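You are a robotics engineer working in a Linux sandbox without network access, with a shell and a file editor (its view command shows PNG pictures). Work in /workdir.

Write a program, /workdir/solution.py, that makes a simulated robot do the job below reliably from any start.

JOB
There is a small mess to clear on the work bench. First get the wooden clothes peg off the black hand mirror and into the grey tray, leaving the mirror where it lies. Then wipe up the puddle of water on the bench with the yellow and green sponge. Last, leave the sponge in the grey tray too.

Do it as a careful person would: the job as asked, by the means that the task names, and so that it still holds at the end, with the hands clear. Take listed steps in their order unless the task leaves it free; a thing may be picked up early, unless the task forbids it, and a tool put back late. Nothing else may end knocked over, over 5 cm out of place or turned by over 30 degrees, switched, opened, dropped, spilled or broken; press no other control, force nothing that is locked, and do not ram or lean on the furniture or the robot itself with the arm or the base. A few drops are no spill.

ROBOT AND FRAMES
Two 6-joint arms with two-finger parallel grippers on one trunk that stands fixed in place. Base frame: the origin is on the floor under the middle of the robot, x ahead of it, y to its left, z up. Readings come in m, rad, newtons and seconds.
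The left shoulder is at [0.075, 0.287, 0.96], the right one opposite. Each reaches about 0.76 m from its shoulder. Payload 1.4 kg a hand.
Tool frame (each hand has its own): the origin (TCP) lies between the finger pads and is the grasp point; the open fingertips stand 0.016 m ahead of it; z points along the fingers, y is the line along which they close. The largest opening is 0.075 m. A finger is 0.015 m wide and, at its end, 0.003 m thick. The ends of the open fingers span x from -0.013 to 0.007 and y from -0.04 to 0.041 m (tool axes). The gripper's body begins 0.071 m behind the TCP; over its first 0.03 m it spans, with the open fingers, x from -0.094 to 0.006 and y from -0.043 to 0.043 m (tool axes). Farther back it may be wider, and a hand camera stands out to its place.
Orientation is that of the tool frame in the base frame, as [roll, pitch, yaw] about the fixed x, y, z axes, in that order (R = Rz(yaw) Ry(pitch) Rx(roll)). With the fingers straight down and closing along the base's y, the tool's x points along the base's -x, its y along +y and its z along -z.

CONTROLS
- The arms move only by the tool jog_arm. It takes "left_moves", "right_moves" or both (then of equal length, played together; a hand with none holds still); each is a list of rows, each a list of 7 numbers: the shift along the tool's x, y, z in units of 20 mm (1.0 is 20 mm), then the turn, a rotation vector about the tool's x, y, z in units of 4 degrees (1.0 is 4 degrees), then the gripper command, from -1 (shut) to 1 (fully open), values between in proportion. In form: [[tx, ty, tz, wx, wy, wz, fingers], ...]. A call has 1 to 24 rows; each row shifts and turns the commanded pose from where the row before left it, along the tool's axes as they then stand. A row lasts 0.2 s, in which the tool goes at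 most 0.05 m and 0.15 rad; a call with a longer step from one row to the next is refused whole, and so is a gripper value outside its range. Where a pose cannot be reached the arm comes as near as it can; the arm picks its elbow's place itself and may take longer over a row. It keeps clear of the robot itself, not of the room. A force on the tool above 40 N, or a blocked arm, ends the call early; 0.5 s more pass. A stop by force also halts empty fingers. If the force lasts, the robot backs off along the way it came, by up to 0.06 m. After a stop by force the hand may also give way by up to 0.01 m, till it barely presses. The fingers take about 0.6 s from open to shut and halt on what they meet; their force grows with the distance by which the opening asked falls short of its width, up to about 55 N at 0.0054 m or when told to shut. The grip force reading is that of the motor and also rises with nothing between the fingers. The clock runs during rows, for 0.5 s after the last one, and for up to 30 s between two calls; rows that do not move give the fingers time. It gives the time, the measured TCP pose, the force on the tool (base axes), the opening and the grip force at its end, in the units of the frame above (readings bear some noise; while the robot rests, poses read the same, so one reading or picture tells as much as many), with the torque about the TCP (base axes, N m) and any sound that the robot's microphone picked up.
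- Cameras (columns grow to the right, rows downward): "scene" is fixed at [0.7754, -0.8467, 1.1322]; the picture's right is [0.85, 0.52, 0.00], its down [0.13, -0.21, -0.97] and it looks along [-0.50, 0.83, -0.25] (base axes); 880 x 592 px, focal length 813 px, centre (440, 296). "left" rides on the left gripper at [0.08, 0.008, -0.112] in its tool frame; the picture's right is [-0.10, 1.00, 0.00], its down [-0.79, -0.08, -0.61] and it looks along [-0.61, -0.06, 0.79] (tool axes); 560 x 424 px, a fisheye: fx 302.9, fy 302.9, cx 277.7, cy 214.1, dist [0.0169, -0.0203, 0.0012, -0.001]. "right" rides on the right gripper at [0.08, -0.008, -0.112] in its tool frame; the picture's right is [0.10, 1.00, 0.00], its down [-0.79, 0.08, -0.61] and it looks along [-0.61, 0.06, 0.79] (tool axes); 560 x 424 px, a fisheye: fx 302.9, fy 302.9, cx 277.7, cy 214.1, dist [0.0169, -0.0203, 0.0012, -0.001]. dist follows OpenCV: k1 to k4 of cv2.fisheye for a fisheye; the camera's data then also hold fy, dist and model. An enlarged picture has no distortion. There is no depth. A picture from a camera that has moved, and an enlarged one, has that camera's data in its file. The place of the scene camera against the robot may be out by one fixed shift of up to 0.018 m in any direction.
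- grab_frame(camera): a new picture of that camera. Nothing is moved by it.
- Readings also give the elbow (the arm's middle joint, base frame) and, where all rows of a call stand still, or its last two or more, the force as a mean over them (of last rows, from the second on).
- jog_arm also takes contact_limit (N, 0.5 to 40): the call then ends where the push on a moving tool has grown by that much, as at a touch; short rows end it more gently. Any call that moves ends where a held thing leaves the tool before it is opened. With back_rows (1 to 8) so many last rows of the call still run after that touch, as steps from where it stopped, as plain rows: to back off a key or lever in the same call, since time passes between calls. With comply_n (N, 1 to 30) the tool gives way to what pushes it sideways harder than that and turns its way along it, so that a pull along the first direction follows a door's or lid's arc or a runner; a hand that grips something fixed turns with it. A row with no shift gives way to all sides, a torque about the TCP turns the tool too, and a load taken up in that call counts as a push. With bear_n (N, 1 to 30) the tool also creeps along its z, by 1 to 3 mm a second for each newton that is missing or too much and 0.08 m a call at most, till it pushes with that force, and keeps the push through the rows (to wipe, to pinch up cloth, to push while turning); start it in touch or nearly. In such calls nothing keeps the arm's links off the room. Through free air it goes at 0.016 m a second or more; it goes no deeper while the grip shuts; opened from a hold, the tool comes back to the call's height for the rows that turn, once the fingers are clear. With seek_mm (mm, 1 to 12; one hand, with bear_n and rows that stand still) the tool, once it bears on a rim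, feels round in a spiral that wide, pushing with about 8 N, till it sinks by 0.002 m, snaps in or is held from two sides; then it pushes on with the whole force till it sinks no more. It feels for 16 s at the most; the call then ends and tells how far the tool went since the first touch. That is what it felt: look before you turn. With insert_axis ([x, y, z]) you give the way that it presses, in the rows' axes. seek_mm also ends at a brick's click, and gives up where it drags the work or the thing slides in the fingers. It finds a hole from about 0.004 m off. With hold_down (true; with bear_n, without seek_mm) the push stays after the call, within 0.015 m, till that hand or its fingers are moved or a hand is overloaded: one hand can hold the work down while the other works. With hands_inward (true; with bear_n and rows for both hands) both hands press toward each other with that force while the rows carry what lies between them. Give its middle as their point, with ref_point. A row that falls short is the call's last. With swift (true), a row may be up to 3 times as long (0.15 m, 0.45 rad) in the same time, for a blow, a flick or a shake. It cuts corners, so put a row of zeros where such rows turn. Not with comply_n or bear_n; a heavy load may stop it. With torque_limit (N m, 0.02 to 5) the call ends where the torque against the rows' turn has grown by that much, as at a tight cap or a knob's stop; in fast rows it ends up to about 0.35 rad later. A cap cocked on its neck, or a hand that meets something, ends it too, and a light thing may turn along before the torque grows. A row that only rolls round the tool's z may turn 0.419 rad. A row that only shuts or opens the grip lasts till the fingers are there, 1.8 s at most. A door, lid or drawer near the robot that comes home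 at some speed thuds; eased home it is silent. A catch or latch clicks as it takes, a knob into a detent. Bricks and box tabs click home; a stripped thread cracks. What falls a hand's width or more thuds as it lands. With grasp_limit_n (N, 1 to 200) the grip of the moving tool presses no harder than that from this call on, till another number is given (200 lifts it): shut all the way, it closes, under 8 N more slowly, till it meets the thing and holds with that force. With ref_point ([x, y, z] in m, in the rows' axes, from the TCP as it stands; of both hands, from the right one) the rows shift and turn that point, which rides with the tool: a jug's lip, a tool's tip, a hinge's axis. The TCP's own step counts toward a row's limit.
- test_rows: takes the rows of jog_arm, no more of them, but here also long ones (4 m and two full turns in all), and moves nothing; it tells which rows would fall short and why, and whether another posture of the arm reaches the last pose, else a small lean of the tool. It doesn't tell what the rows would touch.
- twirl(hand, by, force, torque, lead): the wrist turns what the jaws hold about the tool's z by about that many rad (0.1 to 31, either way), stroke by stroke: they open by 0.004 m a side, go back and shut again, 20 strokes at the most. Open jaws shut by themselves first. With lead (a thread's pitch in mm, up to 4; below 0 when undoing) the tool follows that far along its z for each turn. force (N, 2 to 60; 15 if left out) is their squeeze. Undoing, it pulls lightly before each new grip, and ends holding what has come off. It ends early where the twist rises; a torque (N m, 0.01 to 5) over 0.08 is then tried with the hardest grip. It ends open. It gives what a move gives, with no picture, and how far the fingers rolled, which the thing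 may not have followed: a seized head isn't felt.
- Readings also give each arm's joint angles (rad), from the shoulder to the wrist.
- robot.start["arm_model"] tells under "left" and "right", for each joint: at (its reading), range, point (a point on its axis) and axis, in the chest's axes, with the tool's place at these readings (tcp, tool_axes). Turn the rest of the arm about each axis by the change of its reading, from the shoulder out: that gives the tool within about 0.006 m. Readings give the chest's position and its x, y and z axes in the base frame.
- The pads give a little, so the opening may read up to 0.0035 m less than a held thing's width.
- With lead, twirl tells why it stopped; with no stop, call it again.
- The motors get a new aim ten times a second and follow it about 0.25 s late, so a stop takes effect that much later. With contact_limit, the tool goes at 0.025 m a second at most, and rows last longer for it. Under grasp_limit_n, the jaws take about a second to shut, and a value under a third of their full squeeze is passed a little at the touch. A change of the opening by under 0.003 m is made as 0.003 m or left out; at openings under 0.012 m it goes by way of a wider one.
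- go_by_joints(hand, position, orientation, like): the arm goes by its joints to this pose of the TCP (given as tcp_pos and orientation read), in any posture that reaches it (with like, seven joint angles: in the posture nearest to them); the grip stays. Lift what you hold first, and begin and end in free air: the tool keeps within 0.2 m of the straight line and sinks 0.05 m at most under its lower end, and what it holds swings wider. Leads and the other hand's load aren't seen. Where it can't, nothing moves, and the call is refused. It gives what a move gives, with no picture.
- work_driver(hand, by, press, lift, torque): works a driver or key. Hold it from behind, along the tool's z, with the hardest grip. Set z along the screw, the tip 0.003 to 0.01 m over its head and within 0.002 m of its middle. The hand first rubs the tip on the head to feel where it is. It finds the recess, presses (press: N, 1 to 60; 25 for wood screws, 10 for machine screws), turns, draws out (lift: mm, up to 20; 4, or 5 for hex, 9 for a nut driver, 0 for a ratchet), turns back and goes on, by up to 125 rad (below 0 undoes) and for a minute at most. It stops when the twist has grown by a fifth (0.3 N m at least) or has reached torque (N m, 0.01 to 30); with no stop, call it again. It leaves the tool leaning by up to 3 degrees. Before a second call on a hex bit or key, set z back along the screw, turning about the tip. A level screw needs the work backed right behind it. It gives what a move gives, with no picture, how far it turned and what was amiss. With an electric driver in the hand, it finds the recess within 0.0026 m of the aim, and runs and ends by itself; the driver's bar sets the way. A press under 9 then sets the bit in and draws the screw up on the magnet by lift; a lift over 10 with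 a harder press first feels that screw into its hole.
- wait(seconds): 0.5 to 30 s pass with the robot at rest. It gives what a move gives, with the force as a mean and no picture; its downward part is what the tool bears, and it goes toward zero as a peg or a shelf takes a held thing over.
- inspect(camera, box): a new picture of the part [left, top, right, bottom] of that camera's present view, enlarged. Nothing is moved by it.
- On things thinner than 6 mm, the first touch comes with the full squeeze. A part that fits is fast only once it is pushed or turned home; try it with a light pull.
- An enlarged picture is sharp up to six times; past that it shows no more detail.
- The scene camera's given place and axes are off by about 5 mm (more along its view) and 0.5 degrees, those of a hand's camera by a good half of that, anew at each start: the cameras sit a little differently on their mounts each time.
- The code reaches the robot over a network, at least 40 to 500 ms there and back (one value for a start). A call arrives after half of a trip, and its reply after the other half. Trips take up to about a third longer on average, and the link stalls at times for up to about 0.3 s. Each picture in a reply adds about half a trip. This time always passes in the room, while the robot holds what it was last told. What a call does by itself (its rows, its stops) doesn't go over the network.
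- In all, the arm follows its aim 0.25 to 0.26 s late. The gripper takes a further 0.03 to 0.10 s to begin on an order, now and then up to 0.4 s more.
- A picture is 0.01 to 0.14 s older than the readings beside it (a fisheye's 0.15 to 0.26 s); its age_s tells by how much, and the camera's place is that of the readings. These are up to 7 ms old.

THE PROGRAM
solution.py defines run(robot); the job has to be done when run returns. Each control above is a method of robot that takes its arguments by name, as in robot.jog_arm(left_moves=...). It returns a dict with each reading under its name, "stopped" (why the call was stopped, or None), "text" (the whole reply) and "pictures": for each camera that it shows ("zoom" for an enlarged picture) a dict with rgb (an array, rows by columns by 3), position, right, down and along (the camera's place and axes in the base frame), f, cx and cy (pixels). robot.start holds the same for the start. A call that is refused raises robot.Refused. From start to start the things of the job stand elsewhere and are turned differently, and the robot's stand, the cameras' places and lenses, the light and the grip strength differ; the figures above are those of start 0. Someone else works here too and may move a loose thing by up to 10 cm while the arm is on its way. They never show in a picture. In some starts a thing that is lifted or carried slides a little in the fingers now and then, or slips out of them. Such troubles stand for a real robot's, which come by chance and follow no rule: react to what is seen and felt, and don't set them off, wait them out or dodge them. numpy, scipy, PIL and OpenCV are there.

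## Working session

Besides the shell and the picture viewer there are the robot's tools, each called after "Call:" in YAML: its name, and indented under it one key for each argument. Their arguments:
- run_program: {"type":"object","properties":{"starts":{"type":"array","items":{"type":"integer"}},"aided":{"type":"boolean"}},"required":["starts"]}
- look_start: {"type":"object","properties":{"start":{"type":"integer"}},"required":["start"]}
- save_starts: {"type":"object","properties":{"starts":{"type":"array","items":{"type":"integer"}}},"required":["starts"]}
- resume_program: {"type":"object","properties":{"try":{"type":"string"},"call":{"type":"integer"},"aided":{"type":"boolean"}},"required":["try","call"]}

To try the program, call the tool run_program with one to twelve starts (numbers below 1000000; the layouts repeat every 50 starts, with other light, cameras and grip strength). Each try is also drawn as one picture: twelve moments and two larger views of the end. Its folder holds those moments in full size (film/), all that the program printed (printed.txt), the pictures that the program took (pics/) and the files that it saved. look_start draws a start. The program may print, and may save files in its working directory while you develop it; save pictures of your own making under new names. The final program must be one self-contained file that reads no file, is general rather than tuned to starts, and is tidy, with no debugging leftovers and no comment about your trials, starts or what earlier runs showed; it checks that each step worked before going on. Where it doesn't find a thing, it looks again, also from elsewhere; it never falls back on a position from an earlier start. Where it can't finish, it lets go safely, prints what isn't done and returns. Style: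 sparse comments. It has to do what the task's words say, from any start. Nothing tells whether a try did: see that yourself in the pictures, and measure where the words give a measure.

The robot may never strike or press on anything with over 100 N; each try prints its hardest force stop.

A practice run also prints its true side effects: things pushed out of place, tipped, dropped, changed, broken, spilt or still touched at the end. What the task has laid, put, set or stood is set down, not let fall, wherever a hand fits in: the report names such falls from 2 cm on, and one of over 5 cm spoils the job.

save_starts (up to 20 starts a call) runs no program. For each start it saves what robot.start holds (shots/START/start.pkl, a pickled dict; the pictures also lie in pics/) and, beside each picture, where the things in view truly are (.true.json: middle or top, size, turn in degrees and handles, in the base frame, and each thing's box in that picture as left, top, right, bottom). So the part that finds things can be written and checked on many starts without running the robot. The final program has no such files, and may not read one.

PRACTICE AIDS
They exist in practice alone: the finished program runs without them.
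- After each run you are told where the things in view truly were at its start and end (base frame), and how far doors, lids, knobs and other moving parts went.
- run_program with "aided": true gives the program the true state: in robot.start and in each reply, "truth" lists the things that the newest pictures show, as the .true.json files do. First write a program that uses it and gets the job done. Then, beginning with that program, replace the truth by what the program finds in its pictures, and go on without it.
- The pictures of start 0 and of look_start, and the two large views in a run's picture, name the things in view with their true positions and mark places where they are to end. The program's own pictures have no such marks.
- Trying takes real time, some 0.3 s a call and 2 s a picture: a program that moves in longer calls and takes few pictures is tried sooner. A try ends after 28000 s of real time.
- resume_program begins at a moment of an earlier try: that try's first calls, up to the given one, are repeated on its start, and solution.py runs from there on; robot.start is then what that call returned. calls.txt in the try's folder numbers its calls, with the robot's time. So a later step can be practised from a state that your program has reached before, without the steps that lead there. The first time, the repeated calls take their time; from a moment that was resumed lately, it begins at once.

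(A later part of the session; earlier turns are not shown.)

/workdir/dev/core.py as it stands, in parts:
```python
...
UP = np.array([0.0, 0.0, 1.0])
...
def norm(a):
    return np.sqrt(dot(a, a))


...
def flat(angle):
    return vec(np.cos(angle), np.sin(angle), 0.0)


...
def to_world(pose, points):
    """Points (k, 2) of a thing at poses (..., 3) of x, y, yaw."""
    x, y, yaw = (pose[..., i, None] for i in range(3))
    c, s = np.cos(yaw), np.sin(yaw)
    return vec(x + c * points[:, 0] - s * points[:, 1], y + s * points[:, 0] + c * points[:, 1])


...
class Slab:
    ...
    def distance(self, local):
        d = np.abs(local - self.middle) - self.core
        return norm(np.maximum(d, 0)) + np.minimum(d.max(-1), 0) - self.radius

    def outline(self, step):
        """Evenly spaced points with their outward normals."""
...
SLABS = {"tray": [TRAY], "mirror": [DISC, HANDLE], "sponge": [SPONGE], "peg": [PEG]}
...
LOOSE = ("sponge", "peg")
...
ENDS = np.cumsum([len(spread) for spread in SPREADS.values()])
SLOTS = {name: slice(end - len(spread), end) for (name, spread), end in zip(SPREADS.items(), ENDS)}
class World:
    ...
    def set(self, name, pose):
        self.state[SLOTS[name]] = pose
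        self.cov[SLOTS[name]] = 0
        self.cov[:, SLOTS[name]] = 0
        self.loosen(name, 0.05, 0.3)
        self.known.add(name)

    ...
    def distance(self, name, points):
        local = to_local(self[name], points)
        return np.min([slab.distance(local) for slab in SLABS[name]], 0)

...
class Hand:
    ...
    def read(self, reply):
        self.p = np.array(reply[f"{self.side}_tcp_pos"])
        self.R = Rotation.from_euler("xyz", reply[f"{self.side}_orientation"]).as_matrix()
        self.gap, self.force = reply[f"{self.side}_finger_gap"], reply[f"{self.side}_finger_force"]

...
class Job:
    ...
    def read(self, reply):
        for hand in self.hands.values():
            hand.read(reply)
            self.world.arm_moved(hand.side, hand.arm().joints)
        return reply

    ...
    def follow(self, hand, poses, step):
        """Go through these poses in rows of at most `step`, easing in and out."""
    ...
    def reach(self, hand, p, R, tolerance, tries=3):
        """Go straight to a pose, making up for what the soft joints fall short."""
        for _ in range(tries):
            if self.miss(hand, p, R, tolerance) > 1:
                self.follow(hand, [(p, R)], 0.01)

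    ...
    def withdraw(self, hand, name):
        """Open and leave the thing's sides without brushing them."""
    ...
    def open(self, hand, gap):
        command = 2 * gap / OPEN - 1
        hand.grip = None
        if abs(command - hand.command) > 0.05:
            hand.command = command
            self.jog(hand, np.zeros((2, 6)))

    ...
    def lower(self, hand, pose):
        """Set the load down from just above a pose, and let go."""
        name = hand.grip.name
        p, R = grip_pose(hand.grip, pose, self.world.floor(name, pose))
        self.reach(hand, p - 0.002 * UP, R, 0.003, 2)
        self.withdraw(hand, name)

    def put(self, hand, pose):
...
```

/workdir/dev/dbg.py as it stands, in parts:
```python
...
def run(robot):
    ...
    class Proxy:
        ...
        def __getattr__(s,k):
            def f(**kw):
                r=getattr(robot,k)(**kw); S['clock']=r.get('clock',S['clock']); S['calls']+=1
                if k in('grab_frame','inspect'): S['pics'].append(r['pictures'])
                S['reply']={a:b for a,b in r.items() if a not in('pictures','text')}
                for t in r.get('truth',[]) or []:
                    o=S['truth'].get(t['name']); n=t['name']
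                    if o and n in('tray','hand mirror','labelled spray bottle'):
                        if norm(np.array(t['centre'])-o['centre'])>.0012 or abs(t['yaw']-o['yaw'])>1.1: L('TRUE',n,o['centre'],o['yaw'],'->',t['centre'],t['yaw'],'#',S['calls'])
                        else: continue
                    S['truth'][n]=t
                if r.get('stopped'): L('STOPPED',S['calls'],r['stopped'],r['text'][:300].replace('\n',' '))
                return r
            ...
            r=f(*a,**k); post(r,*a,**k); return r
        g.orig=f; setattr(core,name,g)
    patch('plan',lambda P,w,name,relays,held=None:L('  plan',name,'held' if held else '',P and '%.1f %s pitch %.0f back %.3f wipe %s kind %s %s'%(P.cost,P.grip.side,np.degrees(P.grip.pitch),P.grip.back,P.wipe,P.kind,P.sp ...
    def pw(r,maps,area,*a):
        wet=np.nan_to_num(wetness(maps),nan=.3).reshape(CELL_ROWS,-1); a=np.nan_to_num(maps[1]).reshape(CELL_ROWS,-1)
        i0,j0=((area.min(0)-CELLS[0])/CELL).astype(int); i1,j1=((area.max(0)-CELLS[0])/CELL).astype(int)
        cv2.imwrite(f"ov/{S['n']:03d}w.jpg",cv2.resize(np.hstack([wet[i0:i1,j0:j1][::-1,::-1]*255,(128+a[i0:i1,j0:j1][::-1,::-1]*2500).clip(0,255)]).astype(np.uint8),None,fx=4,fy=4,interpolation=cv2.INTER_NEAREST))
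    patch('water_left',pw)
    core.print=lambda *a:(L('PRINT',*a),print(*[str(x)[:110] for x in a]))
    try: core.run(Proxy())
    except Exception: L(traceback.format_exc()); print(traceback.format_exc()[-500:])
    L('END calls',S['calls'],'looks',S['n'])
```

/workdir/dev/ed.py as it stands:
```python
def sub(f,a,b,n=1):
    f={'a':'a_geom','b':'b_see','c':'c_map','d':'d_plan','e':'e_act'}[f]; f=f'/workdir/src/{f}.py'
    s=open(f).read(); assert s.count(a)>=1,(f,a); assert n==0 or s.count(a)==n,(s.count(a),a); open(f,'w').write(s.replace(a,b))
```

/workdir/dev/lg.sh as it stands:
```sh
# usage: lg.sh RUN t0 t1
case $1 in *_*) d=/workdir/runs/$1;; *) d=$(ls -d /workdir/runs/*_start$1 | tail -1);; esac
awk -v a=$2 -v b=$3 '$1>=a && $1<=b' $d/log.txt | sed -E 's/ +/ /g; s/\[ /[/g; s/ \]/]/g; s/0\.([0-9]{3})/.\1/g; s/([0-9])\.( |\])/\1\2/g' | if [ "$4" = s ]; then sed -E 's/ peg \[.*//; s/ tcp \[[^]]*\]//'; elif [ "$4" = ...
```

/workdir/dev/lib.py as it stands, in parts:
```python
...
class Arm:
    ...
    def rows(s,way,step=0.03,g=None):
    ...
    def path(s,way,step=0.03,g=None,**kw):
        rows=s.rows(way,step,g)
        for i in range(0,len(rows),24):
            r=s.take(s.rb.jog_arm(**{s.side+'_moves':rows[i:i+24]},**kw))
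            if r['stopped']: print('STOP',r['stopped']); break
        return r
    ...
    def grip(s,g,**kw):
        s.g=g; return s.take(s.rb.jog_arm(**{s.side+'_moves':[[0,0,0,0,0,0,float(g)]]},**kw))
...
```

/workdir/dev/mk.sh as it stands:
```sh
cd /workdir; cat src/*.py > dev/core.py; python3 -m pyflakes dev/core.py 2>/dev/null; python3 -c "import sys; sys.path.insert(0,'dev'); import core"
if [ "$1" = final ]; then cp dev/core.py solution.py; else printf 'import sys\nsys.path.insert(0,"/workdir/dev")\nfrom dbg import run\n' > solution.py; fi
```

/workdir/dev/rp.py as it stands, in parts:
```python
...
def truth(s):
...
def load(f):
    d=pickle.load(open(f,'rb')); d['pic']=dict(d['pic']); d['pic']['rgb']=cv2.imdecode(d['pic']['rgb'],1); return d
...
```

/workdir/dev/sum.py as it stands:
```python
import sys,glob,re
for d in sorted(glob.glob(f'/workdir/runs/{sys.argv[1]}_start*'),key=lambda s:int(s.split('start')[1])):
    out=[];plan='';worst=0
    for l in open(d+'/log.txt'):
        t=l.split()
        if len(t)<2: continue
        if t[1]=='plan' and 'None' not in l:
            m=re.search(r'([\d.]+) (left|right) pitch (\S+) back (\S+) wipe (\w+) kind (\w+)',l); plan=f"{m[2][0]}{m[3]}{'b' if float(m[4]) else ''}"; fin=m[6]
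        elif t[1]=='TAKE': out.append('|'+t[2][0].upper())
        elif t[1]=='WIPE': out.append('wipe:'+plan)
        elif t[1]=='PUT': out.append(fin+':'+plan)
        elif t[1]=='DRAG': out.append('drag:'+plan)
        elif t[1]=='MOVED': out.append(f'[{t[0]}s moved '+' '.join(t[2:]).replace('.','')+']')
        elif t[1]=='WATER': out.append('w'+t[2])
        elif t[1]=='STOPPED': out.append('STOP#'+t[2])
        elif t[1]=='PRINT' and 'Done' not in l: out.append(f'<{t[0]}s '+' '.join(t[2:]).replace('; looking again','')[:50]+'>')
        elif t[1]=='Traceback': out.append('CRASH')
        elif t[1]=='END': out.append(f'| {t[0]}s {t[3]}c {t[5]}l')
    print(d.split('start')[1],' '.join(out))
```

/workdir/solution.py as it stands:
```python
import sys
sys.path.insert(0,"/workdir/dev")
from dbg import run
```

```bash
cd /workdir; cat dev/rp.py | head -30; for r in 013 014 015; do python3 dev/sum.py $r | grep -E '<|moved'; done; ls runs | sed 's/_start.*//' | uniq -c | tr '\n' ' '
```

```text
"""offline replay of recorded looks"""
import sys,glob,pickle,json; sys.path.insert(0,'/workdir/dev')
import core; from core import *
np.set_printoptions(precision=3,suppress=True,linewidth=220)
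def truth(s):
    out={}
    for f in glob.glob(f'/workdir/shots/{s%50}/pics/*.true.json'):
        d=json.load(open(f)); d=d if isinstance(d,list) else d.get('things',d)
        for t in d: out[t['name']]=t
    P=lambda n:np.r_[out[n]['centre'][:2],rad(out[n]['yaw'])]
    m=P('hand mirror'); c=np.array(out['sponge']['corners'])[:,:2]; e=sorted([c[0]-c[1]+c[3]-c[2],c[0]-c[3]+c[1]-c[2]],key=norm)[1]
    out['sponge']['yaw']=np.degrees(np.arctan2(e[1],e[0])); out['clothes peg']['centre'][0]+=.004
    return dict(mirror=m,tray=P('tray'),sponge=P('sponge'),peg=P('clothes peg'),front=np.array([m[0]-.12,0,0]),bottle=P('labelled spray bottle')[:2])
def load(f):
    d=pickle.load(open(f,'rb')); d['pic']=dict(d['pic']); d['pic']['rgb']=cv2.imdecode(d['pic']['rgb'],1); return d
def job_of(snap):
    j=Job.__new__(Job); j.world=World(); vars(j.world).update(deepcopy(snap['world'])); j.hands={}
    for sd,h in snap['hands'].items():
        j.hands[sd]=Hand(sd); vars(j.hands[sd]).update(deepcopy(h))
    j.spill=snap['spill']; return j
def looks(run): return sorted(glob.glob(f'/workdir/runs/{run}/looks/*.pkl'))
11 |P tray:l34 |S drag:r45 |S [133s moved peg [ 239 -795 8]] wipe:l35b tray:l35b [186s moved peg [-238 792 -2]] w0 w0 | 216s 138c 26l
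14 |P bench:r10 |P tray:l26 |S drag:r45 |S wipe:l35b tray:l35b [222s moved peg [ 16 -24 1]] w0 w0 | 248s 157c 31l
20 |P tray:r42 [79s moved peg [ 2 25 -2]] |S drag:r45 |S drag:l45 [131s moved tray [ 2 25 0]] |S wipe:l28 tray:l28 w0 w0 | 243s 139c 28l
22 |P tray:l42 STOP#42 <59s the peg slipped out of the fingers> [74s moved peg [-11 -24 -0]] |P <86s the peg isn't where it was> |P <113s the peg isn't where it was> |P <156s the peg isn't where it was> |P <183s the peg isn't where it was> |P <209s the peg isn't where it was> |P <237s the peg isn't where it was> |P <263s the peg isn't where it was> |P <290s the peg isn't where it was> |P <316s the peg isn't where it was> |P <342s the peg isn't where it was> |P <368s the peg isn't where it was> |P tray:l18 |S wipe:l28 tray:l28 w0 w0 | 515s 305c 64l
24 |P tray:l34 STOP#35 <62s the peg slipped out of the fingers> [77s moved peg [ -7 -50 13]] |P tray:l26 |S drag:l45 |S wipe:l35b tray:l35b w0 w46 |S wipe:l35b tray:l35b w0 w0 | 332s 202c 42l
25 |P tray:r42 [80s moved peg [ 4 23 -4]] |S drag:r33 |S wipe:r28 [144s moved peg [ -4 -28 3]] bench:r28 |S tray:l28 w7 wipe:l28 tray:l28 w0 w0 | 316s 184c 35l
24 |P <76s the fingers didn't close on the peg> |P tray:l34 |S drag:l45 |S wipe:l35b tray:l35b w15 wipe:l35b tray:l35b w0 w0 | 306s 191c 35l
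27 |P tray:r42 [68s moved peg [18 25 -1]] |S drag:l45 |S wipe:l28 tray:l28 w0 w0 | 206s 137c 26l
28 |P tray:r42 [66s moved peg [ 5 25 -0]] |S drag:l45 |S wipe:l20 tray:l20 [159s moved mirror [ 1 -26 0]] w0 w0 | 190s 130c 25l
64 |P bench:r10 |P tray:l10 |S drag:r45 |S wipe:l35 tray:l35 [220s moved peg [ 17 -25 1]] [223s moved peg [-19 12 -2]] w0 w0 |S tray:l35 w0 w0 | 303s 201c 40l
75 |P tray:r42 |S drag:r33 |S wipe:r28 bench:r28 |S tray:l28 [243s moved peg [ -8 -30 -0]] w0 w0 | 275s 178c 35l
      1 003       4 004       1 005       1 006      12 007       2 008       8 009       3 010       6 011       2 012       6 013      12 014       8 015       4 016      12 017       1 018       4 019 
```

```bash
cd /workdir; cat > dev/early.py <<'E'
from rp import *
import os
for d in sorted(glob.glob('/workdir/runs/0[1-9][3-9]_start*')):
    fs=sorted(glob.glob(d+'/looks/*.pkl'))
    if len(fs)<5: continue
    s=int(d.split('start')[1])
    try: T=truth(s)
    except Exception as e: continue
    w=pickle.load(open(fs[3],'rb'))['after']['world']; st=w['state']
    if len(st)!=ENDS[-1]: continue
    off=st[SLOTS['mirror']][:2]-T['mirror'][:2]
    e={n:norm(st[SLOTS[n]][:2]-off-T[n][:2])*1000 for n in('sponge','tray','peg')}
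    print(os.path.basename(d),np.round(off*1000),{k:round(v) for k,v in e.items()}) if max(e.values())>10 or norm(off)>.02 else None
E
cd dev; python3 early.py; cat ../runs/019_start52/calls.txt | tail -3
```

```text
157 261.9 s jog_arm
158 263.1 s wait
159 263.3 s grab_frame
```

```bash
cd /workdir; python3 - <<'E'
import sys; sys.path.insert(0,'dev')
from ed import sub
sub('e',"""        self.reach(hand, p - 0.002 * UP, R, 0.003, 2)
        self.withdraw(hand, name)
""","""        self.follow(hand, [(p + 0.008 * UP, R), (p - 0.002 * UP, R)], 0.01)
        self.reach(hand, p - 0.002 * UP, R, 0.004, 1)
        self.withdraw(hand, name)
""")
s=open('dev/dbg.py').read()
s=s.replace("""            def f(**kw):
                r=getattr""","""            def f(**kw):
                if k=='jog_arm' and S.get('slip'):
                    key=[x for x in kw if x.endswith('_moves')][0]; rows=kw[key]; j=S['job']; h=j.hands[key[:-6]]
                    if h.grip and h.grip.name==S['slip'][0] and len(rows)>3:
                        S['slip'][1]-=len(rows)
                        if S['slip'][1]<0:
                            i=max(1,len(rows)+S['slip'][1]); S['slip']=None; L('FAULT slip',h.grip.name,'row',i,'of',len(rows))
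                            robot.jog_arm(**{key:rows[:i]+[[0]*6+[1 if h.grip.name=='sponge' else -.3]]*2 if i<22 else rows[:22]+[[0]*6+[1]]*2})
                            kw[key]=[r[:6]+[1] for r in rows[i:]] or [[0]*6+[1]]; robot.jog_arm(**kw); kw[key]=[[0]*6+[-1]]
                r=getattr""")
s=s.replace("""    core.print=""","""    mode=open('/workdir/dev/fault').read().split() if os.path.exists('/workdir/dev/fault') else []
    rng=np.random.default_rng(int(abs(np.sum(robot.start['left_tcp_pos'])*1e4+np.sum(robot.start['pictures']['left']['rgb'][::50,::50]))))
    ws=getattr(Job.survey,'orig2',Job.survey)
    def survey(j):
        S['job']=j; ws(j); w=j.world
        if 'slip' in mode: n=rng.choice(['peg','sponge']); S['slip']=[n,int(rng.integers(5,45 if n=='peg' else 70))]
        if 'move' in mode: S['move']=rng.choice([m for m in mode if m in SLABS])
    survey.orig2=ws; Job.survey=survey
    wt=getattr(Job.take,'orig2',Job.take)
    def take(j,name):
        w=j.world; m=S.get('move')
        if m and name==('sponge' if m=='sponge' else 'peg'):
            S['move']=None
            for _ in range(500):
                d=np.r_[rng.uniform(.04,.1)*flat(rng.uniform(0,7))[:2],rng.uniform(-.6,.6)*(1 if m in LOOSE else .3)]
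                pts=to_world(w[m]+d,SLABS[m][0].outline(.01)[0])
                if min(w.distance(n,pts).min() for n in set(SLABS)-{m,'peg'})>.005 and pts[:,0].min()>w['front'][0]-(.03 if m=='tray' else 0) and pts[:,0].max()<.7: break
            for n in [m]+(['peg'] if m=='mirror' else []): w.state[SLOTS[n]]+=d
            L('FAULT move',m,np.round(d*(1000,1000,57)))
        return wt(j,name)
    take.orig2=wt; Job.take=take
    core.print=""")
open('dev/dbg.py','w').write(s)
s=open('dev/sum.py').read()
s=s.replace("""        elif t[1]=='WATER'""","""        elif t[1]=='FAULT': out.append(f'!!{t[0]}s '+' '.join(t[2:]).replace('.','')+'!!')
        elif t[1]=='WATER'""")
open('dev/sum.py','w').write(s)
E
echo "move sponge sponge peg" > dev/fault; bash dev/mk.sh; grep -n "orig" dev/dbg.py | cut -c1-120
```

```text
40:        f=getattr(Job,name); f=getattr(f,'orig',f)
46:        g.orig=f; setattr(Job,name,g)
59:    fo=getattr(World.observe,'orig',World.observe)
65:    obs.orig=fo; World.observe=obs
74:        f=getattr(core,name); f=getattr(f,'orig',f)
77:        g.orig=f; setattr(core,name,g)
86:    ws=getattr(Job.survey,'orig2',Job.survey)
91:    survey.orig2=ws; Job.survey=survey
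92:    wt=getattr(Job.take,'orig2',Job.take)
104:    take.orig2=wt; Job.take=take
```

Call:
run_program:
  starts: [100,101,102,103,104,105,106,107]

```text
start 100: the program ran to its end; ended at 278 s after 177 calls; force stops 0; side effects: none; picture: runs/020_start100/film.png
truly, at the start (base frame, m): clothes peg middle [0.496, -0.2, 0.817], turned -90.0 degrees; tray middle [0.481, 0.242, 0.808], turned 106.0 degrees; sponge middle [0.599, -0.017, 0.816]; hand mirror middle [0.5, -0.2, 0.806], turned -90.0 degrees; labelled spray trigger middle [0.442, 0.167, 0.978], turned to -0.0 degrees (shut 0.0, open 22.0); labelled spray head middle [0.46, 0.174, 0.91], turned 23.0 degrees; labelled spray bottle middle [0.465, 0.177, 0.886], turned 23.0 degrees; beige jaw middle [0.504, -0.196, 0.817], turned to -0.0 degrees (shut 0.0, open 16.0)
truly, at the end (base frame, m): clothes peg middle [0.417, 0.285, 0.809], turned -91.0 degrees; tray middle [0.482, 0.241, 0.808], turned 105.0 degrees; sponge middle [0.494, 0.294, 0.82]; hand mirror middle [0.5, -0.2, 0.806], turned -90.0 degrees; labelled spray trigger middle [0.443, 0.167, 0.978], turned to -0.0 degrees (shut 0.0, open 22.0); labelled spray head middle [0.46, 0.174, 0.91], turned 22.0 degrees; beige jaw middle [0.424, 0.288, 0.809], turned to -0.0 degrees (shut 0.0, open 16.0); labelled spray bottle middle [0.466, 0.176, 0.886], turned 22.0 degrees
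truly, parts that move: labelled spray trigger turns from 0 (shut) to 22 (open) degrees: -0 at the start, -0 to -0 on the way, -0 at the end; beige jaw turns from 0 (shut) to 16 (open) degrees: -0 at the start, -0 to -0 on the way, -0 at the end; top left drawer slides from 0 (shut) to 400 (open) mm: 0 at the start, 0 to 0 on the way, 0 at the end; left cupboard door turns from 0 (shut) to 95 (open) degrees: 0 at the start, 0 to 0 on the way, 0 at the end; middle left drawer slides from 0 (shut) to 400 (open) mm: 0 at the start, 0 to 0 on the way, 0 at the end
Done: peg and sponge are in the tray, and the bench is dry.

start 101: the program ran to its end; ended at 246 s after 175 calls; force stops 0; side effects: none; picture: runs/020_start101/film.png
truly, at the start (base frame, m): clothes peg middle [0.446, -0.2, 0.817], turned -90.0 degrees; tray middle [0.465, 0.244, 0.808], turned 178.0 degrees; sponge middle [0.544, -0.033, 0.816]; hand mirror middle [0.45, -0.2, 0.806], turned -90.0 degrees; labelled spray trigger middle [0.525, 0.184, 0.978], turned to -0.0 degrees (shut 0.0, open 22.0); labelled spray head middle [0.523, 0.203, 0.91], turned 95.0 degrees; labelled spray bottle middle [0.522, 0.209, 0.886], turned 95.0 degrees; beige jaw middle [0.454, -0.196, 0.817], turned to -0.0 degrees (shut 0.0, open 16.0); top left drawer middle [0.54, 0.135, 0.667], slid to 0.0 (shut 0.0, open 0.4)
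truly, at the end (base frame, m): clothes peg middle [0.404, 0.293, 0.809], turned -2.0 degrees; tray middle [0.465, 0.246, 0.808], turned 178.0 degrees; sponge middle [0.414, 0.221, 0.82]; hand mirror middle [0.45, -0.2, 0.806], turned -90.0 degrees; beige jaw middle [0.401, 0.3, 0.809], turned to -0.0 degrees (shut 0.0, open 16.0); labelled spray head middle [0.523, 0.204, 0.91], turned 95.0 degrees; labelled spray trigger middle [0.524, 0.185, 0.978], turned to -0.0 degrees (shut 0.0, open 22.0); labelled spray bottle middle [0.522, 0.21, 0.886], turned 95.0 degrees
truly, parts that move: labelled spray trigger turns from 0 (shut) to 22 (open) degrees: -0 at the start, -0 to -0 on the way, -0 at the end; beige jaw turns from 0 (shut) to 16 (open) degrees: -0 at the start, -0 to -0 on the way, -0 at the end; top left drawer slides from 0 (shut) to 400 (open) mm: 0 at the start, 0 to 0 on the way, 0 at the end; left cupboard door turns from 0 (shut) to 95 (open) degrees: 0 at the start, 0 to 0 on the way, 0 at the end; middle left drawer slides from 0 (shut) to 400 (open) mm: 0 at the start, 0 to 0 on the way, 0 at the end
Done: peg and sponge are in the tray, and the bench is dry.

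start 102: the program ran to its end; ended at 255 s after 150 calls; force stops 0; side effects: none; picture: runs/020_start102/film.png
truly, at the start (base frame, m): clothes peg middle [0.496, -0.1, 0.817], turned -90.0 degrees; tray middle [0.495, 0.301, 0.808], turned 6.0 degrees; sponge middle [0.633, -0.022, 0.816]; hand mirror middle [0.5, -0.1, 0.806], turned -90.0 degrees; labelled spray head middle [0.432, 0.333, 0.91], turned -77.0 degrees; labelled spray trigger middle [0.428, 0.352, 0.978], turned to -0.0 degrees (shut 0.0, open 22.0); labelled spray bottle middle [0.433, 0.328, 0.886], turned -77.0 degrees; beige jaw middle [0.504, -0.096, 0.817], turned to -0.0 degrees (shut 0.0, open 16.0)
truly, at the end (base frame, m): clothes peg middle [0.44, 0.247, 0.809], turned 67.0 degrees; tray middle [0.499, 0.301, 0.808], turned 7.0 degrees; sponge middle [0.566, 0.259, 0.82]; hand mirror middle [0.499, -0.101, 0.806], turned -89.0 degrees; labelled spray trigger middle [0.431, 0.352, 0.978], turned to -0.0 degrees (shut 0.0, open 22.0); labelled spray head middle [0.435, 0.333, 0.91], turned -76.0 degrees; labelled spray bottle middle [0.436, 0.327, 0.886], turned -76.0 degrees; beige jaw middle [0.432, 0.246, 0.809], turned to -0.0 degrees (shut 0.0, open 16.0)
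truly, parts that move: labelled spray trigger turns from 0 (shut) to 22 (open) degrees: -0 at the start, -0 to -0 on the way, -0 at the end; beige jaw turns from 0 (shut) to 16 (open) degrees: -0 at the start, -0 to -0 on the way, -0 at the end; top left drawer slides from 0 (shut) to 400 (open) mm: 0 at the start, 0 to 0 on the way, 0 at the end; left cupboard door turns from 0 (shut) to 95 (open) degrees: 0 at the start, 0 to 0 on the way, 0 at the end; middle left drawer slides from 0 (shut) to 400 (open) mm: 0 at the start, 0 to 0 on the way, 0 at the end
Done: peg and sponge are in the tray, and the bench is dry.

start 103: the program ran to its end; ended at 218 s after 152 calls; force stops 0; side effects: none; picture: runs/020_start103/film.png
truly, at the start (base frame, m): clothes peg middle [0.496, -0.1, 0.817], turned -90.0 degrees; tray middle [0.48, 0.303, 0.808], turned 1.0 degrees; sponge middle [0.636, 0.08, 0.816]; hand mirror middle [0.5, -0.1, 0.806], turned -90.0 degrees; labelled spray head middle [0.42, 0.341, 0.91], turned -82.0 degrees; labelled spray trigger middle [0.417, 0.36, 0.978], turned to -0.0 degrees (shut 0.0, open 22.0); labelled spray bottle middle [0.421, 0.335, 0.886], turned -82.0 degrees; beige jaw middle [0.504, -0.096, 0.817], turned to -0.0 degrees (shut 0.0, open 16.0)
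truly, at the end (base frame, m): clothes peg middle [0.562, 0.341, 0.809], turned 61.0 degrees; tray middle [0.481, 0.302, 0.808], turned 1.0 degrees; sponge middle [0.547, 0.253, 0.82]; hand mirror middle [0.498, -0.1, 0.806], turned -89.0 degrees; labelled spray trigger middle [0.418, 0.359, 0.978], turned to -0.0 degrees (shut 0.0, open 22.0); labelled spray head middle [0.421, 0.34, 0.91], turned -82.0 degrees; labelled spray bottle middle [0.422, 0.335, 0.886], turned -82.0 degrees; beige jaw middle [0.554, 0.341, 0.809], turned to -0.0 degrees (shut 0.0, open 16.0)
truly, parts that move: labelled spray trigger turns from 0 (shut) to 22 (open) degrees: -0 at the start, -0 to -0 on the way, -0 at the end; beige jaw turns from 0 (shut) to 16 (open) degrees: -0 at the start, -0 to -0 on the way, -0 at the end; top left drawer slides from 0 (shut) to 400 (open) mm: 0 at the start, 0 to 0 on the way, 0 at the end; left cupboard door turns from 0 (shut) to 95 (open) degrees: 0 at the start, 0 to 0 on the way, 0 at the end; middle left drawer slides from 0 (shut) to 400 (open) mm: 0 at the start, 0 to 0 on the way, 0 at the end
Done: peg and sponge are in the tray, and the bench is dry.

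start 104: the program ran to its end; ended at 183 s after 126 calls; force stops 0; side effects: none; picture: runs/020_start104/film.png
truly, at the start (base frame, m): clothes peg middle [0.446, -0.15, 0.817], turned -90.0 degrees; tray middle [0.47, 0.24, 0.808], turned -90.0 degrees; sponge middle [0.572, -0.013, 0.816]; hand mirror middle [0.45, -0.15, 0.806], turned -90.0 degrees; labelled spray head middle [0.509, 0.299, 0.91], turned -173.0 degrees; labelled spray trigger middle [0.528, 0.301, 0.978], turned to -0.0 degrees (shut 0.0, open 22.0); labelled spray bottle middle [0.503, 0.298, 0.886], turned -173.0 degrees; beige jaw middle [0.454, -0.146, 0.817], turned to -0.0 degrees (shut 0.0, open 16.0); top left drawer middle [0.54, 0.185, 0.667], slid to 0.0 (shut 0.0, open 0.4)
truly, at the end (base frame, m): clothes peg middle [0.525, 0.176, 0.809], turned 75.0 degrees; tray middle [0.47, 0.24, 0.808], turned -90.0 degrees; sponge middle [0.444, 0.2, 0.82]; hand mirror middle [0.45, -0.15, 0.806], turned -90.0 degrees; labelled spray head middle [0.509, 0.299, 0.91], turned -173.0 degrees; labelled spray trigger middle [0.528, 0.301, 0.978], turned to -0.0 degrees (shut 0.0, open 22.0); labelled spray bottle middle [0.503, 0.298, 0.886], turned -173.0 degrees; beige jaw middle [0.517, 0.175, 0.809], turned to -0.0 degrees (shut 0.0, open 16.0)
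truly, parts that move: labelled spray trigger turns from 0 (shut) to 22 (open) degrees: -0 at the start, -0 to -0 on the way, -0 at the end; beige jaw turns from 0 (shut) to 16 (open) degrees: -0 at the start, -0 to -0 on the way, -0 at the end; top left drawer slides from 0 (shut) to 400 (open) mm: 0 at the start, 0 to 0 on the way, 0 at the end; left cupboard door turns from 0 (shut) to 95 (open) degrees: 0 at the start, 0 to 0 on the way, 0 at the end; middle left drawer slides from 0 (shut) to 400 (open) mm: 0 at the start, 0 to 0 on the way, 0 at the end
Done: peg and sponge are in the tray, and the bench is dry.

start 105: the program ran to its end; ended at 244 s after 150 calls; force stops 0; side effects: none; picture: runs/020_start105/film.png
truly, at the start (base frame, m): clothes peg middle [0.496, -0.15, 0.817], turned -90.0 degrees; tray middle [0.487, 0.266, 0.808], turned -2.0 degrees; sponge middle [0.63, -0.067, 0.816]; hand mirror middle [0.5, -0.15, 0.806], turned -90.0 degrees; labelled spray head middle [0.429, 0.307, 0.91], turned -85.0 degrees; labelled spray trigger middle [0.427, 0.326, 0.978], turned to -0.0 degrees (shut 0.0, open 22.0); labelled spray bottle middle [0.43, 0.301, 0.886], turned -85.0 degrees; beige jaw middle [0.504, -0.146, 0.817], turned to -0.0 degrees (shut 0.0, open 16.0); top left drawer middle [0.59, 0.185, 0.667], slid to 0.0 (shut 0.0, open 0.4)
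truly, at the end (base frame, m): clothes peg middle [0.408, 0.228, 0.809], turned -122.0 degrees; tray middle [0.484, 0.269, 0.808], turned -3.0 degrees; sponge middle [0.538, 0.238, 0.82]; hand mirror middle [0.5, -0.15, 0.806], turned -90.0 degrees; labelled spray bottle middle [0.428, 0.304, 0.886], turned -86.0 degrees; beige jaw middle [0.416, 0.227, 0.809], turned to -0.0 degrees (shut 0.0, open 16.0); labelled spray head middle [0.428, 0.31, 0.91], turned -86.0 degrees; labelled spray trigger middle [0.426, 0.329, 0.978], turned to -0.0 degrees (shut 0.0, open 22.0); top left drawer middle [0.59, 0.185, 0.667], slid to 0.0 (shut 0.0, open 0.4); squeegee middle [0.79, 0.29, 0.812], turned -2.0 degrees; middle left drawer middle [0.588, 0.185, 0.468], slid to 0.0 (shut 0.0, open 0.4)
truly, parts that move: labelled spray trigger turns from 0 (shut) to 22 (open) degrees: -0 at the start, -0 to -0 on the way, -0 at the end; beige jaw turns from 0 (shut) to 16 (open) degrees: -0 at the start, -0 to -0 on the way, -0 at the end; top left drawer slides from 0 (shut) to 400 (open) mm: 0 at the start, 0 to 0 on the way, 0 at the end; left cupboard door turns from 0 (shut) to 95 (open) degrees: 0 at the start, 0 to 0 on the way, 0 at the end; middle left drawer slides from 0 (shut) to 400 (open) mm: 0 at the start, 0 to 0 on the way, 0 at the end
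no clear way for the arm; looking again
no clear way for the arm; looking again
no clear way for the arm; looking again
no clear way for the arm; looking again
no clear way for the arm; looking again
no clear way for the arm; looking again
no clear way for the arm; looking again
no clear way for the arm; looking again
no clear way for the arm; looking again
no clear way for the arm; looking again
no clear way for the arm; looking again
no clear way for the arm; looking again
no clear way for the arm; looking again
no clear way for the arm; looking again
no clear way for the arm; looking again
Not finished, as no clear way for the arm:

start 106: the program ran to its end; ended at 277 s after 184 calls; force stops 0; side effects: none; picture: runs/020_start106/film.png
truly, at the start (base frame, m): clothes peg middle [0.496, -0.1, 0.817], turned -90.0 degrees; tray middle [0.481, 0.351, 0.808], turned -174.0 degrees; sponge middle [0.642, 0.051, 0.816]; hand mirror middle [0.5, -0.1, 0.806], turned -90.0 degrees; labelled spray trigger middle [0.549, 0.3, 0.978], turned to -0.0 degrees (shut 0.0, open 22.0); labelled spray head middle [0.544, 0.319, 0.91], turned 103.0 degrees; labelled spray bottle middle [0.543, 0.325, 0.886], turned 103.0 degrees; beige jaw middle [0.504, -0.096, 0.817], turned to -0.0 degrees (shut 0.0, open 16.0)
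truly, at the end (base frame, m): clothes peg middle [0.431, 0.307, 0.809], turned 82.0 degrees; tray middle [0.481, 0.351, 0.808], turned -174.0 degrees; sponge middle [0.482, 0.375, 0.82]; hand mirror middle [0.498, -0.1, 0.806], turned -89.0 degrees; labelled spray head middle [0.544, 0.319, 0.91], turned 103.0 degrees; labelled spray trigger middle [0.549, 0.3, 0.978], turned to -0.0 degrees (shut 0.0, open 22.0); beige jaw middle [0.423, 0.304, 0.809], turned to -0.0 degrees (shut 0.0, open 16.0); labelled spray bottle middle [0.543, 0.325, 0.886], turned 103.0 degrees
truly, parts that move: labelled spray trigger turns from 0 (shut) to 22 (open) degrees: -0 at the start, -0 to -0 on the way, -0 at the end; beige jaw turns from 0 (shut) to 16 (open) degrees: -0 at the start, -0 to -0 on the way, -0 at the end; top left drawer slides from 0 (shut) to 400 (open) mm: 0 at the start, 0 to 0 on the way, 0 at the end; left cupboard door turns from 0 (shut) to 95 (open) degrees: 0 at the start, 0 to 0 on the way, 0 at the end; middle left drawer slides from 0 (shut) to 400 (open) mm: 0 at the start, 0 to 0 on the way, 0 at the end
Done: peg and sponge are in the tray, and the bench is dry.

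start 107: the program ran to its end; ended at 311 s after 190 calls; force stops 0; side effects: none; picture: runs/020_start107/film.png
truly, at the start (base frame, m): clothes peg middle [0.446, -0.15, 0.817], turned -90.0 degrees; tray middle [0.457, 0.216, 0.808], turned 179.0 degrees; sponge middle [0.574, -0.116, 0.816]; hand mirror middle [0.45, -0.15, 0.806], turned -90.0 degrees; labelled spray head middle [0.515, 0.176, 0.91], turned 96.0 degrees; labelled spray trigger middle [0.517, 0.157, 0.978], turned to -0.0 degrees (shut 0.0, open 22.0); labelled spray bottle middle [0.515, 0.182, 0.886], turned 96.0 degrees; beige jaw middle [0.454, -0.146, 0.817], turned to -0.0 degrees (shut 0.0, open 16.0); top left drawer middle [0.54, 0.185, 0.667], slid to 0.0 (shut 0.0, open 0.4)
truly, at the end (base frame, m): clothes peg middle [0.404, 0.265, 0.809], turned -17.0 degrees; tray middle [0.458, 0.218, 0.808], turned 178.0 degrees; sponge middle [0.403, 0.194, 0.82]; hand mirror middle [0.45, -0.15, 0.806], turned -90.0 degrees; labelled spray head middle [0.516, 0.177, 0.91], turned 95.0 degrees; beige jaw middle [0.403, 0.273, 0.809], turned to -0.0 degrees (shut 0.0, open 16.0); labelled spray bottle middle [0.515, 0.183, 0.886], turned 95.0 degrees
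truly, parts that move: labelled spray trigger turns from 0 (shut) to 22 (open) degrees: -0 at the start, -0 to -0 on the way, -0 at the end; beige jaw turns from 0 (shut) to 16 (open) degrees: -0 at the start, -0 to -0 on the way, -0 at the end; top left drawer slides from 0 (shut) to 400 (open) mm: 0 at the start, 0 to 0 on the way, 0 at the end; left cupboard door turns from 0 (shut) to 95 (open) degrees: 0 at the start, 0 to 0 on the way, 0 at the end; middle left drawer slides from 0 (shut) to 400 (open) mm: 0 at the start, 0 to 0 on the way, 0 at the end
Done: peg and sponge are in the tray, and the bench is dry.
```

```bash
cd /workdir; python3 dev/sum.py 020
```

```text
100 !!28s move peg [-50 71 -29]!! |P [37s moved peg [ 49 -69 28]] |P bench:r10 |P tray:l34 |S drag:r45 |S wipe:l42 tray:l42 w0 w0 | 278s 177c 32l
101 |P bench:r18 |P tray:l26 !!133s move sponge [20 77 30]!! |S [146s moved sponge [-25 -74 -31]] |S wipe:l35b tray:l35b w0 w0 | 246s 175c 28l
102 !!30s move peg [-79 30 -15]!! |P [42s moved peg [ 78 -29 15]] |P tray:l42 |S drag:r45 |S drag:l45 |S wipe:l28 tray:l28 w0 w0 | 254s 150c 28l
103 |P bench:r18 |P tray:l18 !!114s move sponge [-44 61 -5]!! |S [120s moved sponge [ 41 -64 5]] |S drag:l45 |S wipe:l28 tray:l28 w0 w0 | 218s 152c 31l
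104 |P tray:l34 !!80s move sponge [31 26 30]!! |S drag:l45 [90s moved sponge [-32 -25 -30]] |S wipe:r42 tray:r42 w0 w0 | 183s 126c 22l
105 |P tray:r42 !!74s move sponge [-46 -33 -3]!! |S [85s moved sponge [42 28 3]] |S drag:r45 |S wipe:r28 bench:r28 |S tray:l-10 w0 <238s no clear way for the arm> <238s no clear way for the arm> <238s no clear way for the arm> <238s no clear way for the arm> <238s no clear way for the arm> <238s no clear way for the arm> <238s no clear way for the arm> <238s no clear way for the arm> <238s no clear way for the arm> <238s no clear way for the arm> <238s no clear way for the arm> <238s no clear way for the arm> <238s no clear way for the arm> <238s no clear way for the arm> <238s no clear way for the arm> <238s Not finished, as no clear way for the arm:> | 244s 150c 29l
106 |P bench:r18 |P tray:l-10 !!128s move sponge [-59 -80 -28]!! |S drag:r45 [145s moved sponge [58 79 29]] |S drag:l45 |S wipe:l42b tray:l42b w0 w0 | 277s 184c 31l
107 !!33s move peg [66 31 -3]!! |P [46s moved peg [-66 -31 -1]] |P bench:r10 |P tray:l26 |S drag:r33 |S wipe:l35b tray:l35b w0 w0 | 311s 190c 31l
```

```bash
cd /workdir; bash dev/lg.sh 020_start105 195 238 s | head -40; bash dev/lg.sh 020_start105 239 300 s | tail -5
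```

```text
 199 move l 33 [.475 .061 .885] err [3.5 1.3 -1.7] 0.5 gap .0749 0.0N D .476 # 116
 199 look 22 l f0.6 t0.8 m0.9 s0.9 p0.7 fix [4 -1 0] [-0.4 -1.4 1.5] sp [.484 .058 .783]
 202 move l 1 [.479 .054 .864] err [-0.4 0.9 -0.9] 0.3 gap .0749 0.1N D .471 # 119
 202 look 23 l t0.7 m1.0 s0.9 p0.8 fix [4 -1 0] [-0.2 -1.5 1.5] sp [.484 .058 .782]
 205 move l 1 [0.48 .055 .854] err [-0.5 0.7 -1.4] 0.3 gap .0749 0.1N D .469 # 122
 205 look 24 l t0.6 m1.0 s0.9 p0.9 fix [4 -2 1] [-0.2 -1.6 1.4] sp [.484 .059 .788]
 208 move l 1 [.483 .056 .842] err [0.5 -0.2 0.3] 0.4 gap .0749 0.0N D .465 # 125
 208 look 25 l t0.7 m0.9 s0.9 p1.0 fix [3 -3 1] [-0.1 -1.6 1.3] sp [.484 .058 .784]
 211 move l 1 [.484 .059 .826] err [-0.5 0.7 -1.4] 0.2 gap .0749 0.1N D .461 # 128
 211 look 26 l t0.7 m0.9 s1.0 p0.9 fix [4 -3 1] [-0.1 -1.6 1.3] sp [.484 .058 .784]
 219 move l 1 [.468 .066 .865] err [-1.6 -1.3 -1.3] 0.4 gap .0509 6.0N D .456 # 133
 219 plan sponge held 4.7 left pitch -10 back .000 wipe False kind tray [.541 .237 4.663]
 219 PUT left [.541 .237 4.663] # 133
 224 move l 8 [.522 .243 .873] err [-2.3 4.5 0.2] 0.3 gap .0509 6.5N D .483 # 135
 224 look 27 l t0.7 p0.9 fix [3 -2 2] [-0 -1.7 1.8] sp [.522 .243 -1.615]
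 227 move l 1 [0.53 .238 .856] err [-0.7 -0.5 0.1] 0.3 gap .0509 6.2N D .484 # 138
 227 look 28 r f0.9 t0.9 m0.9 p1.0 fix [-1 0 -2] [1.3 0.9 -0.8] sp [0.53 .238 -1.626]
 227 WATER 0 share 0.99
 230 move l 2 [.543 .237 0.83] err [2.3 0.1 1.3] 0.8 gap .0509 5.9N D .490 # 142
 235 move l 1 [.543 .241 0.86] err [0.1 1.4 0.5] 0.3 gap .0749 0.0N D .497 # 145
 238 move l 1 [.528 .241 .894] err [-0.4 -1.1 -1.1] 0.3 gap .0749 0.0N D .493 # 147
 238 look 29 l t0.8 s0.9 p0.8 fix [4 -1 0] [0 -1.5 1.7] sp [.543 .234 -1.619]
 238 INSPECT_RESULT # 148
 238 PARK left # 148
 238 PRINT no clear way for the arm; looking again
 238 RECOVER # 148
 238 PARK left # 148
 238 PRINT no clear way for the arm; looking again
 238 RECOVER # 148
 238 PARK left # 148
 238 PRINT no clear way for the arm; looking again
 238 RECOVER # 148
 238 PARK left # 148
 238 PRINT no clear way for the arm; looking again
 238 RECOVER # 148
 238 PARK left # 148
 238 PRINT no clear way for the arm; looking again
 238 RECOVER # 148
 238 PARK left # 148
 238 PRINT no clear way for the arm; looking again
 244 move r 1 [0.31 -0.36 1.067] err [0.7 -0.3 -0.5] 0.4 gap .0749 0.1N D .398 # 150
 244 END calls 150 looks 29
```

View /workdir/runs/020_start105/film.png

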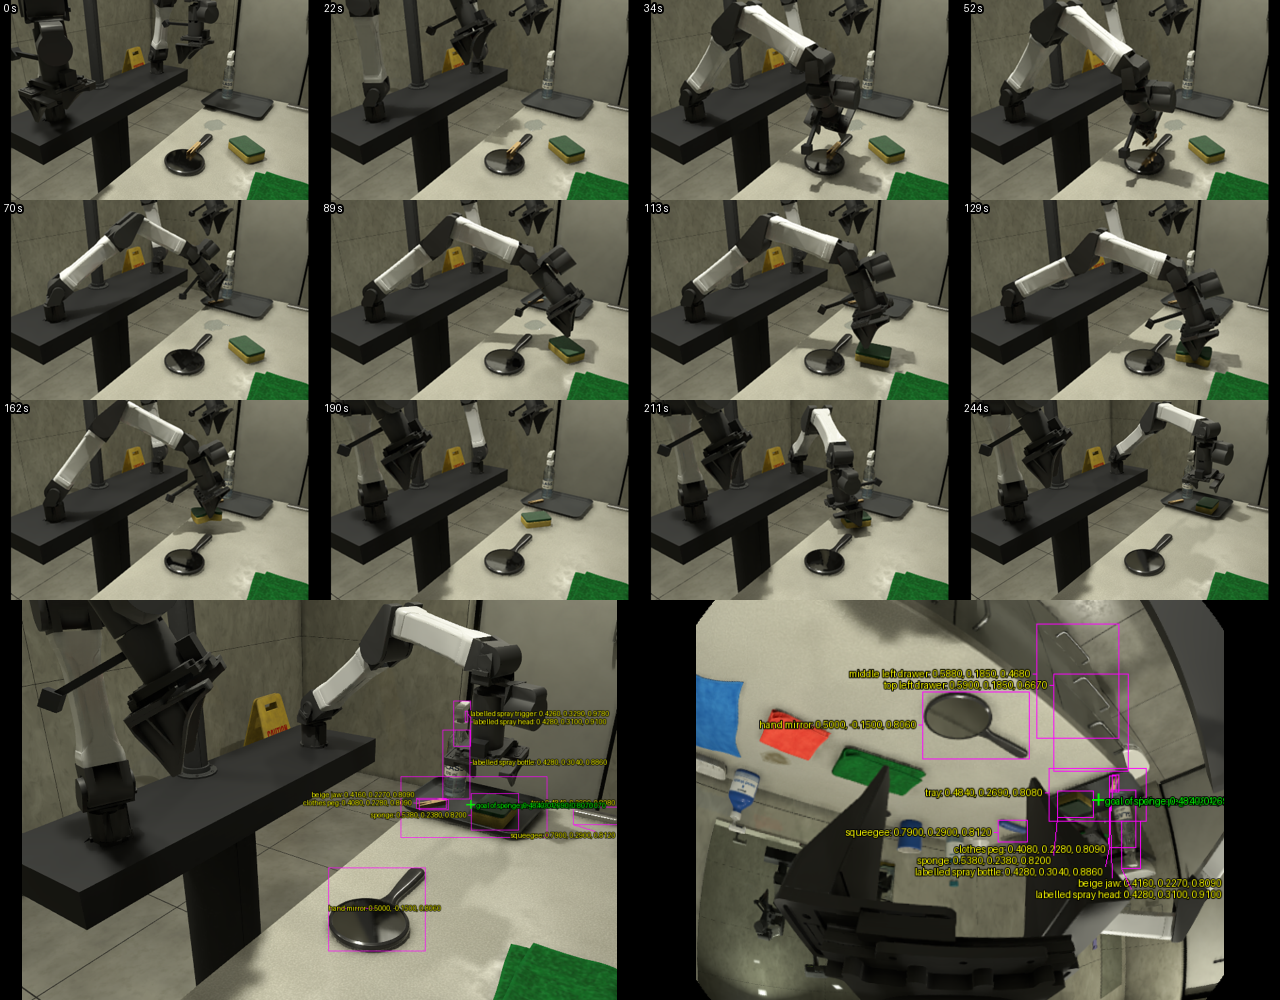

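```bash
cd /workdir; cat dev/pt.sh; ls dev; cat dev/pt.py 2>/dev/null | head -50; nproc
```

```text
export OMP_NUM_THREADS=1 OPENBLAS_NUM_THREADS=1; cd /workdir; python3 dev/plantest.py 0 15 > tmp/p0.txt & sleep 3; python3 dev/plantest.py 15 30 > tmp/p1.txt; wait; cat tmp/p0.txt tmp/p1.txt
__pycache__
aid.py
core.py
dbg.py
drag.py
early.py
ed.py
fault
fr2.py
fr3.py
fr4.py
fric.py
gt.py
lg.sh
lib.py
mk.sh
mt.py
off.py
ov.py
plantest.py
plot.py
pt.sh
replay.py
rp.py
rv.py
sheet.py
shots.py
sum.py
touch.py
vis.py
2
```

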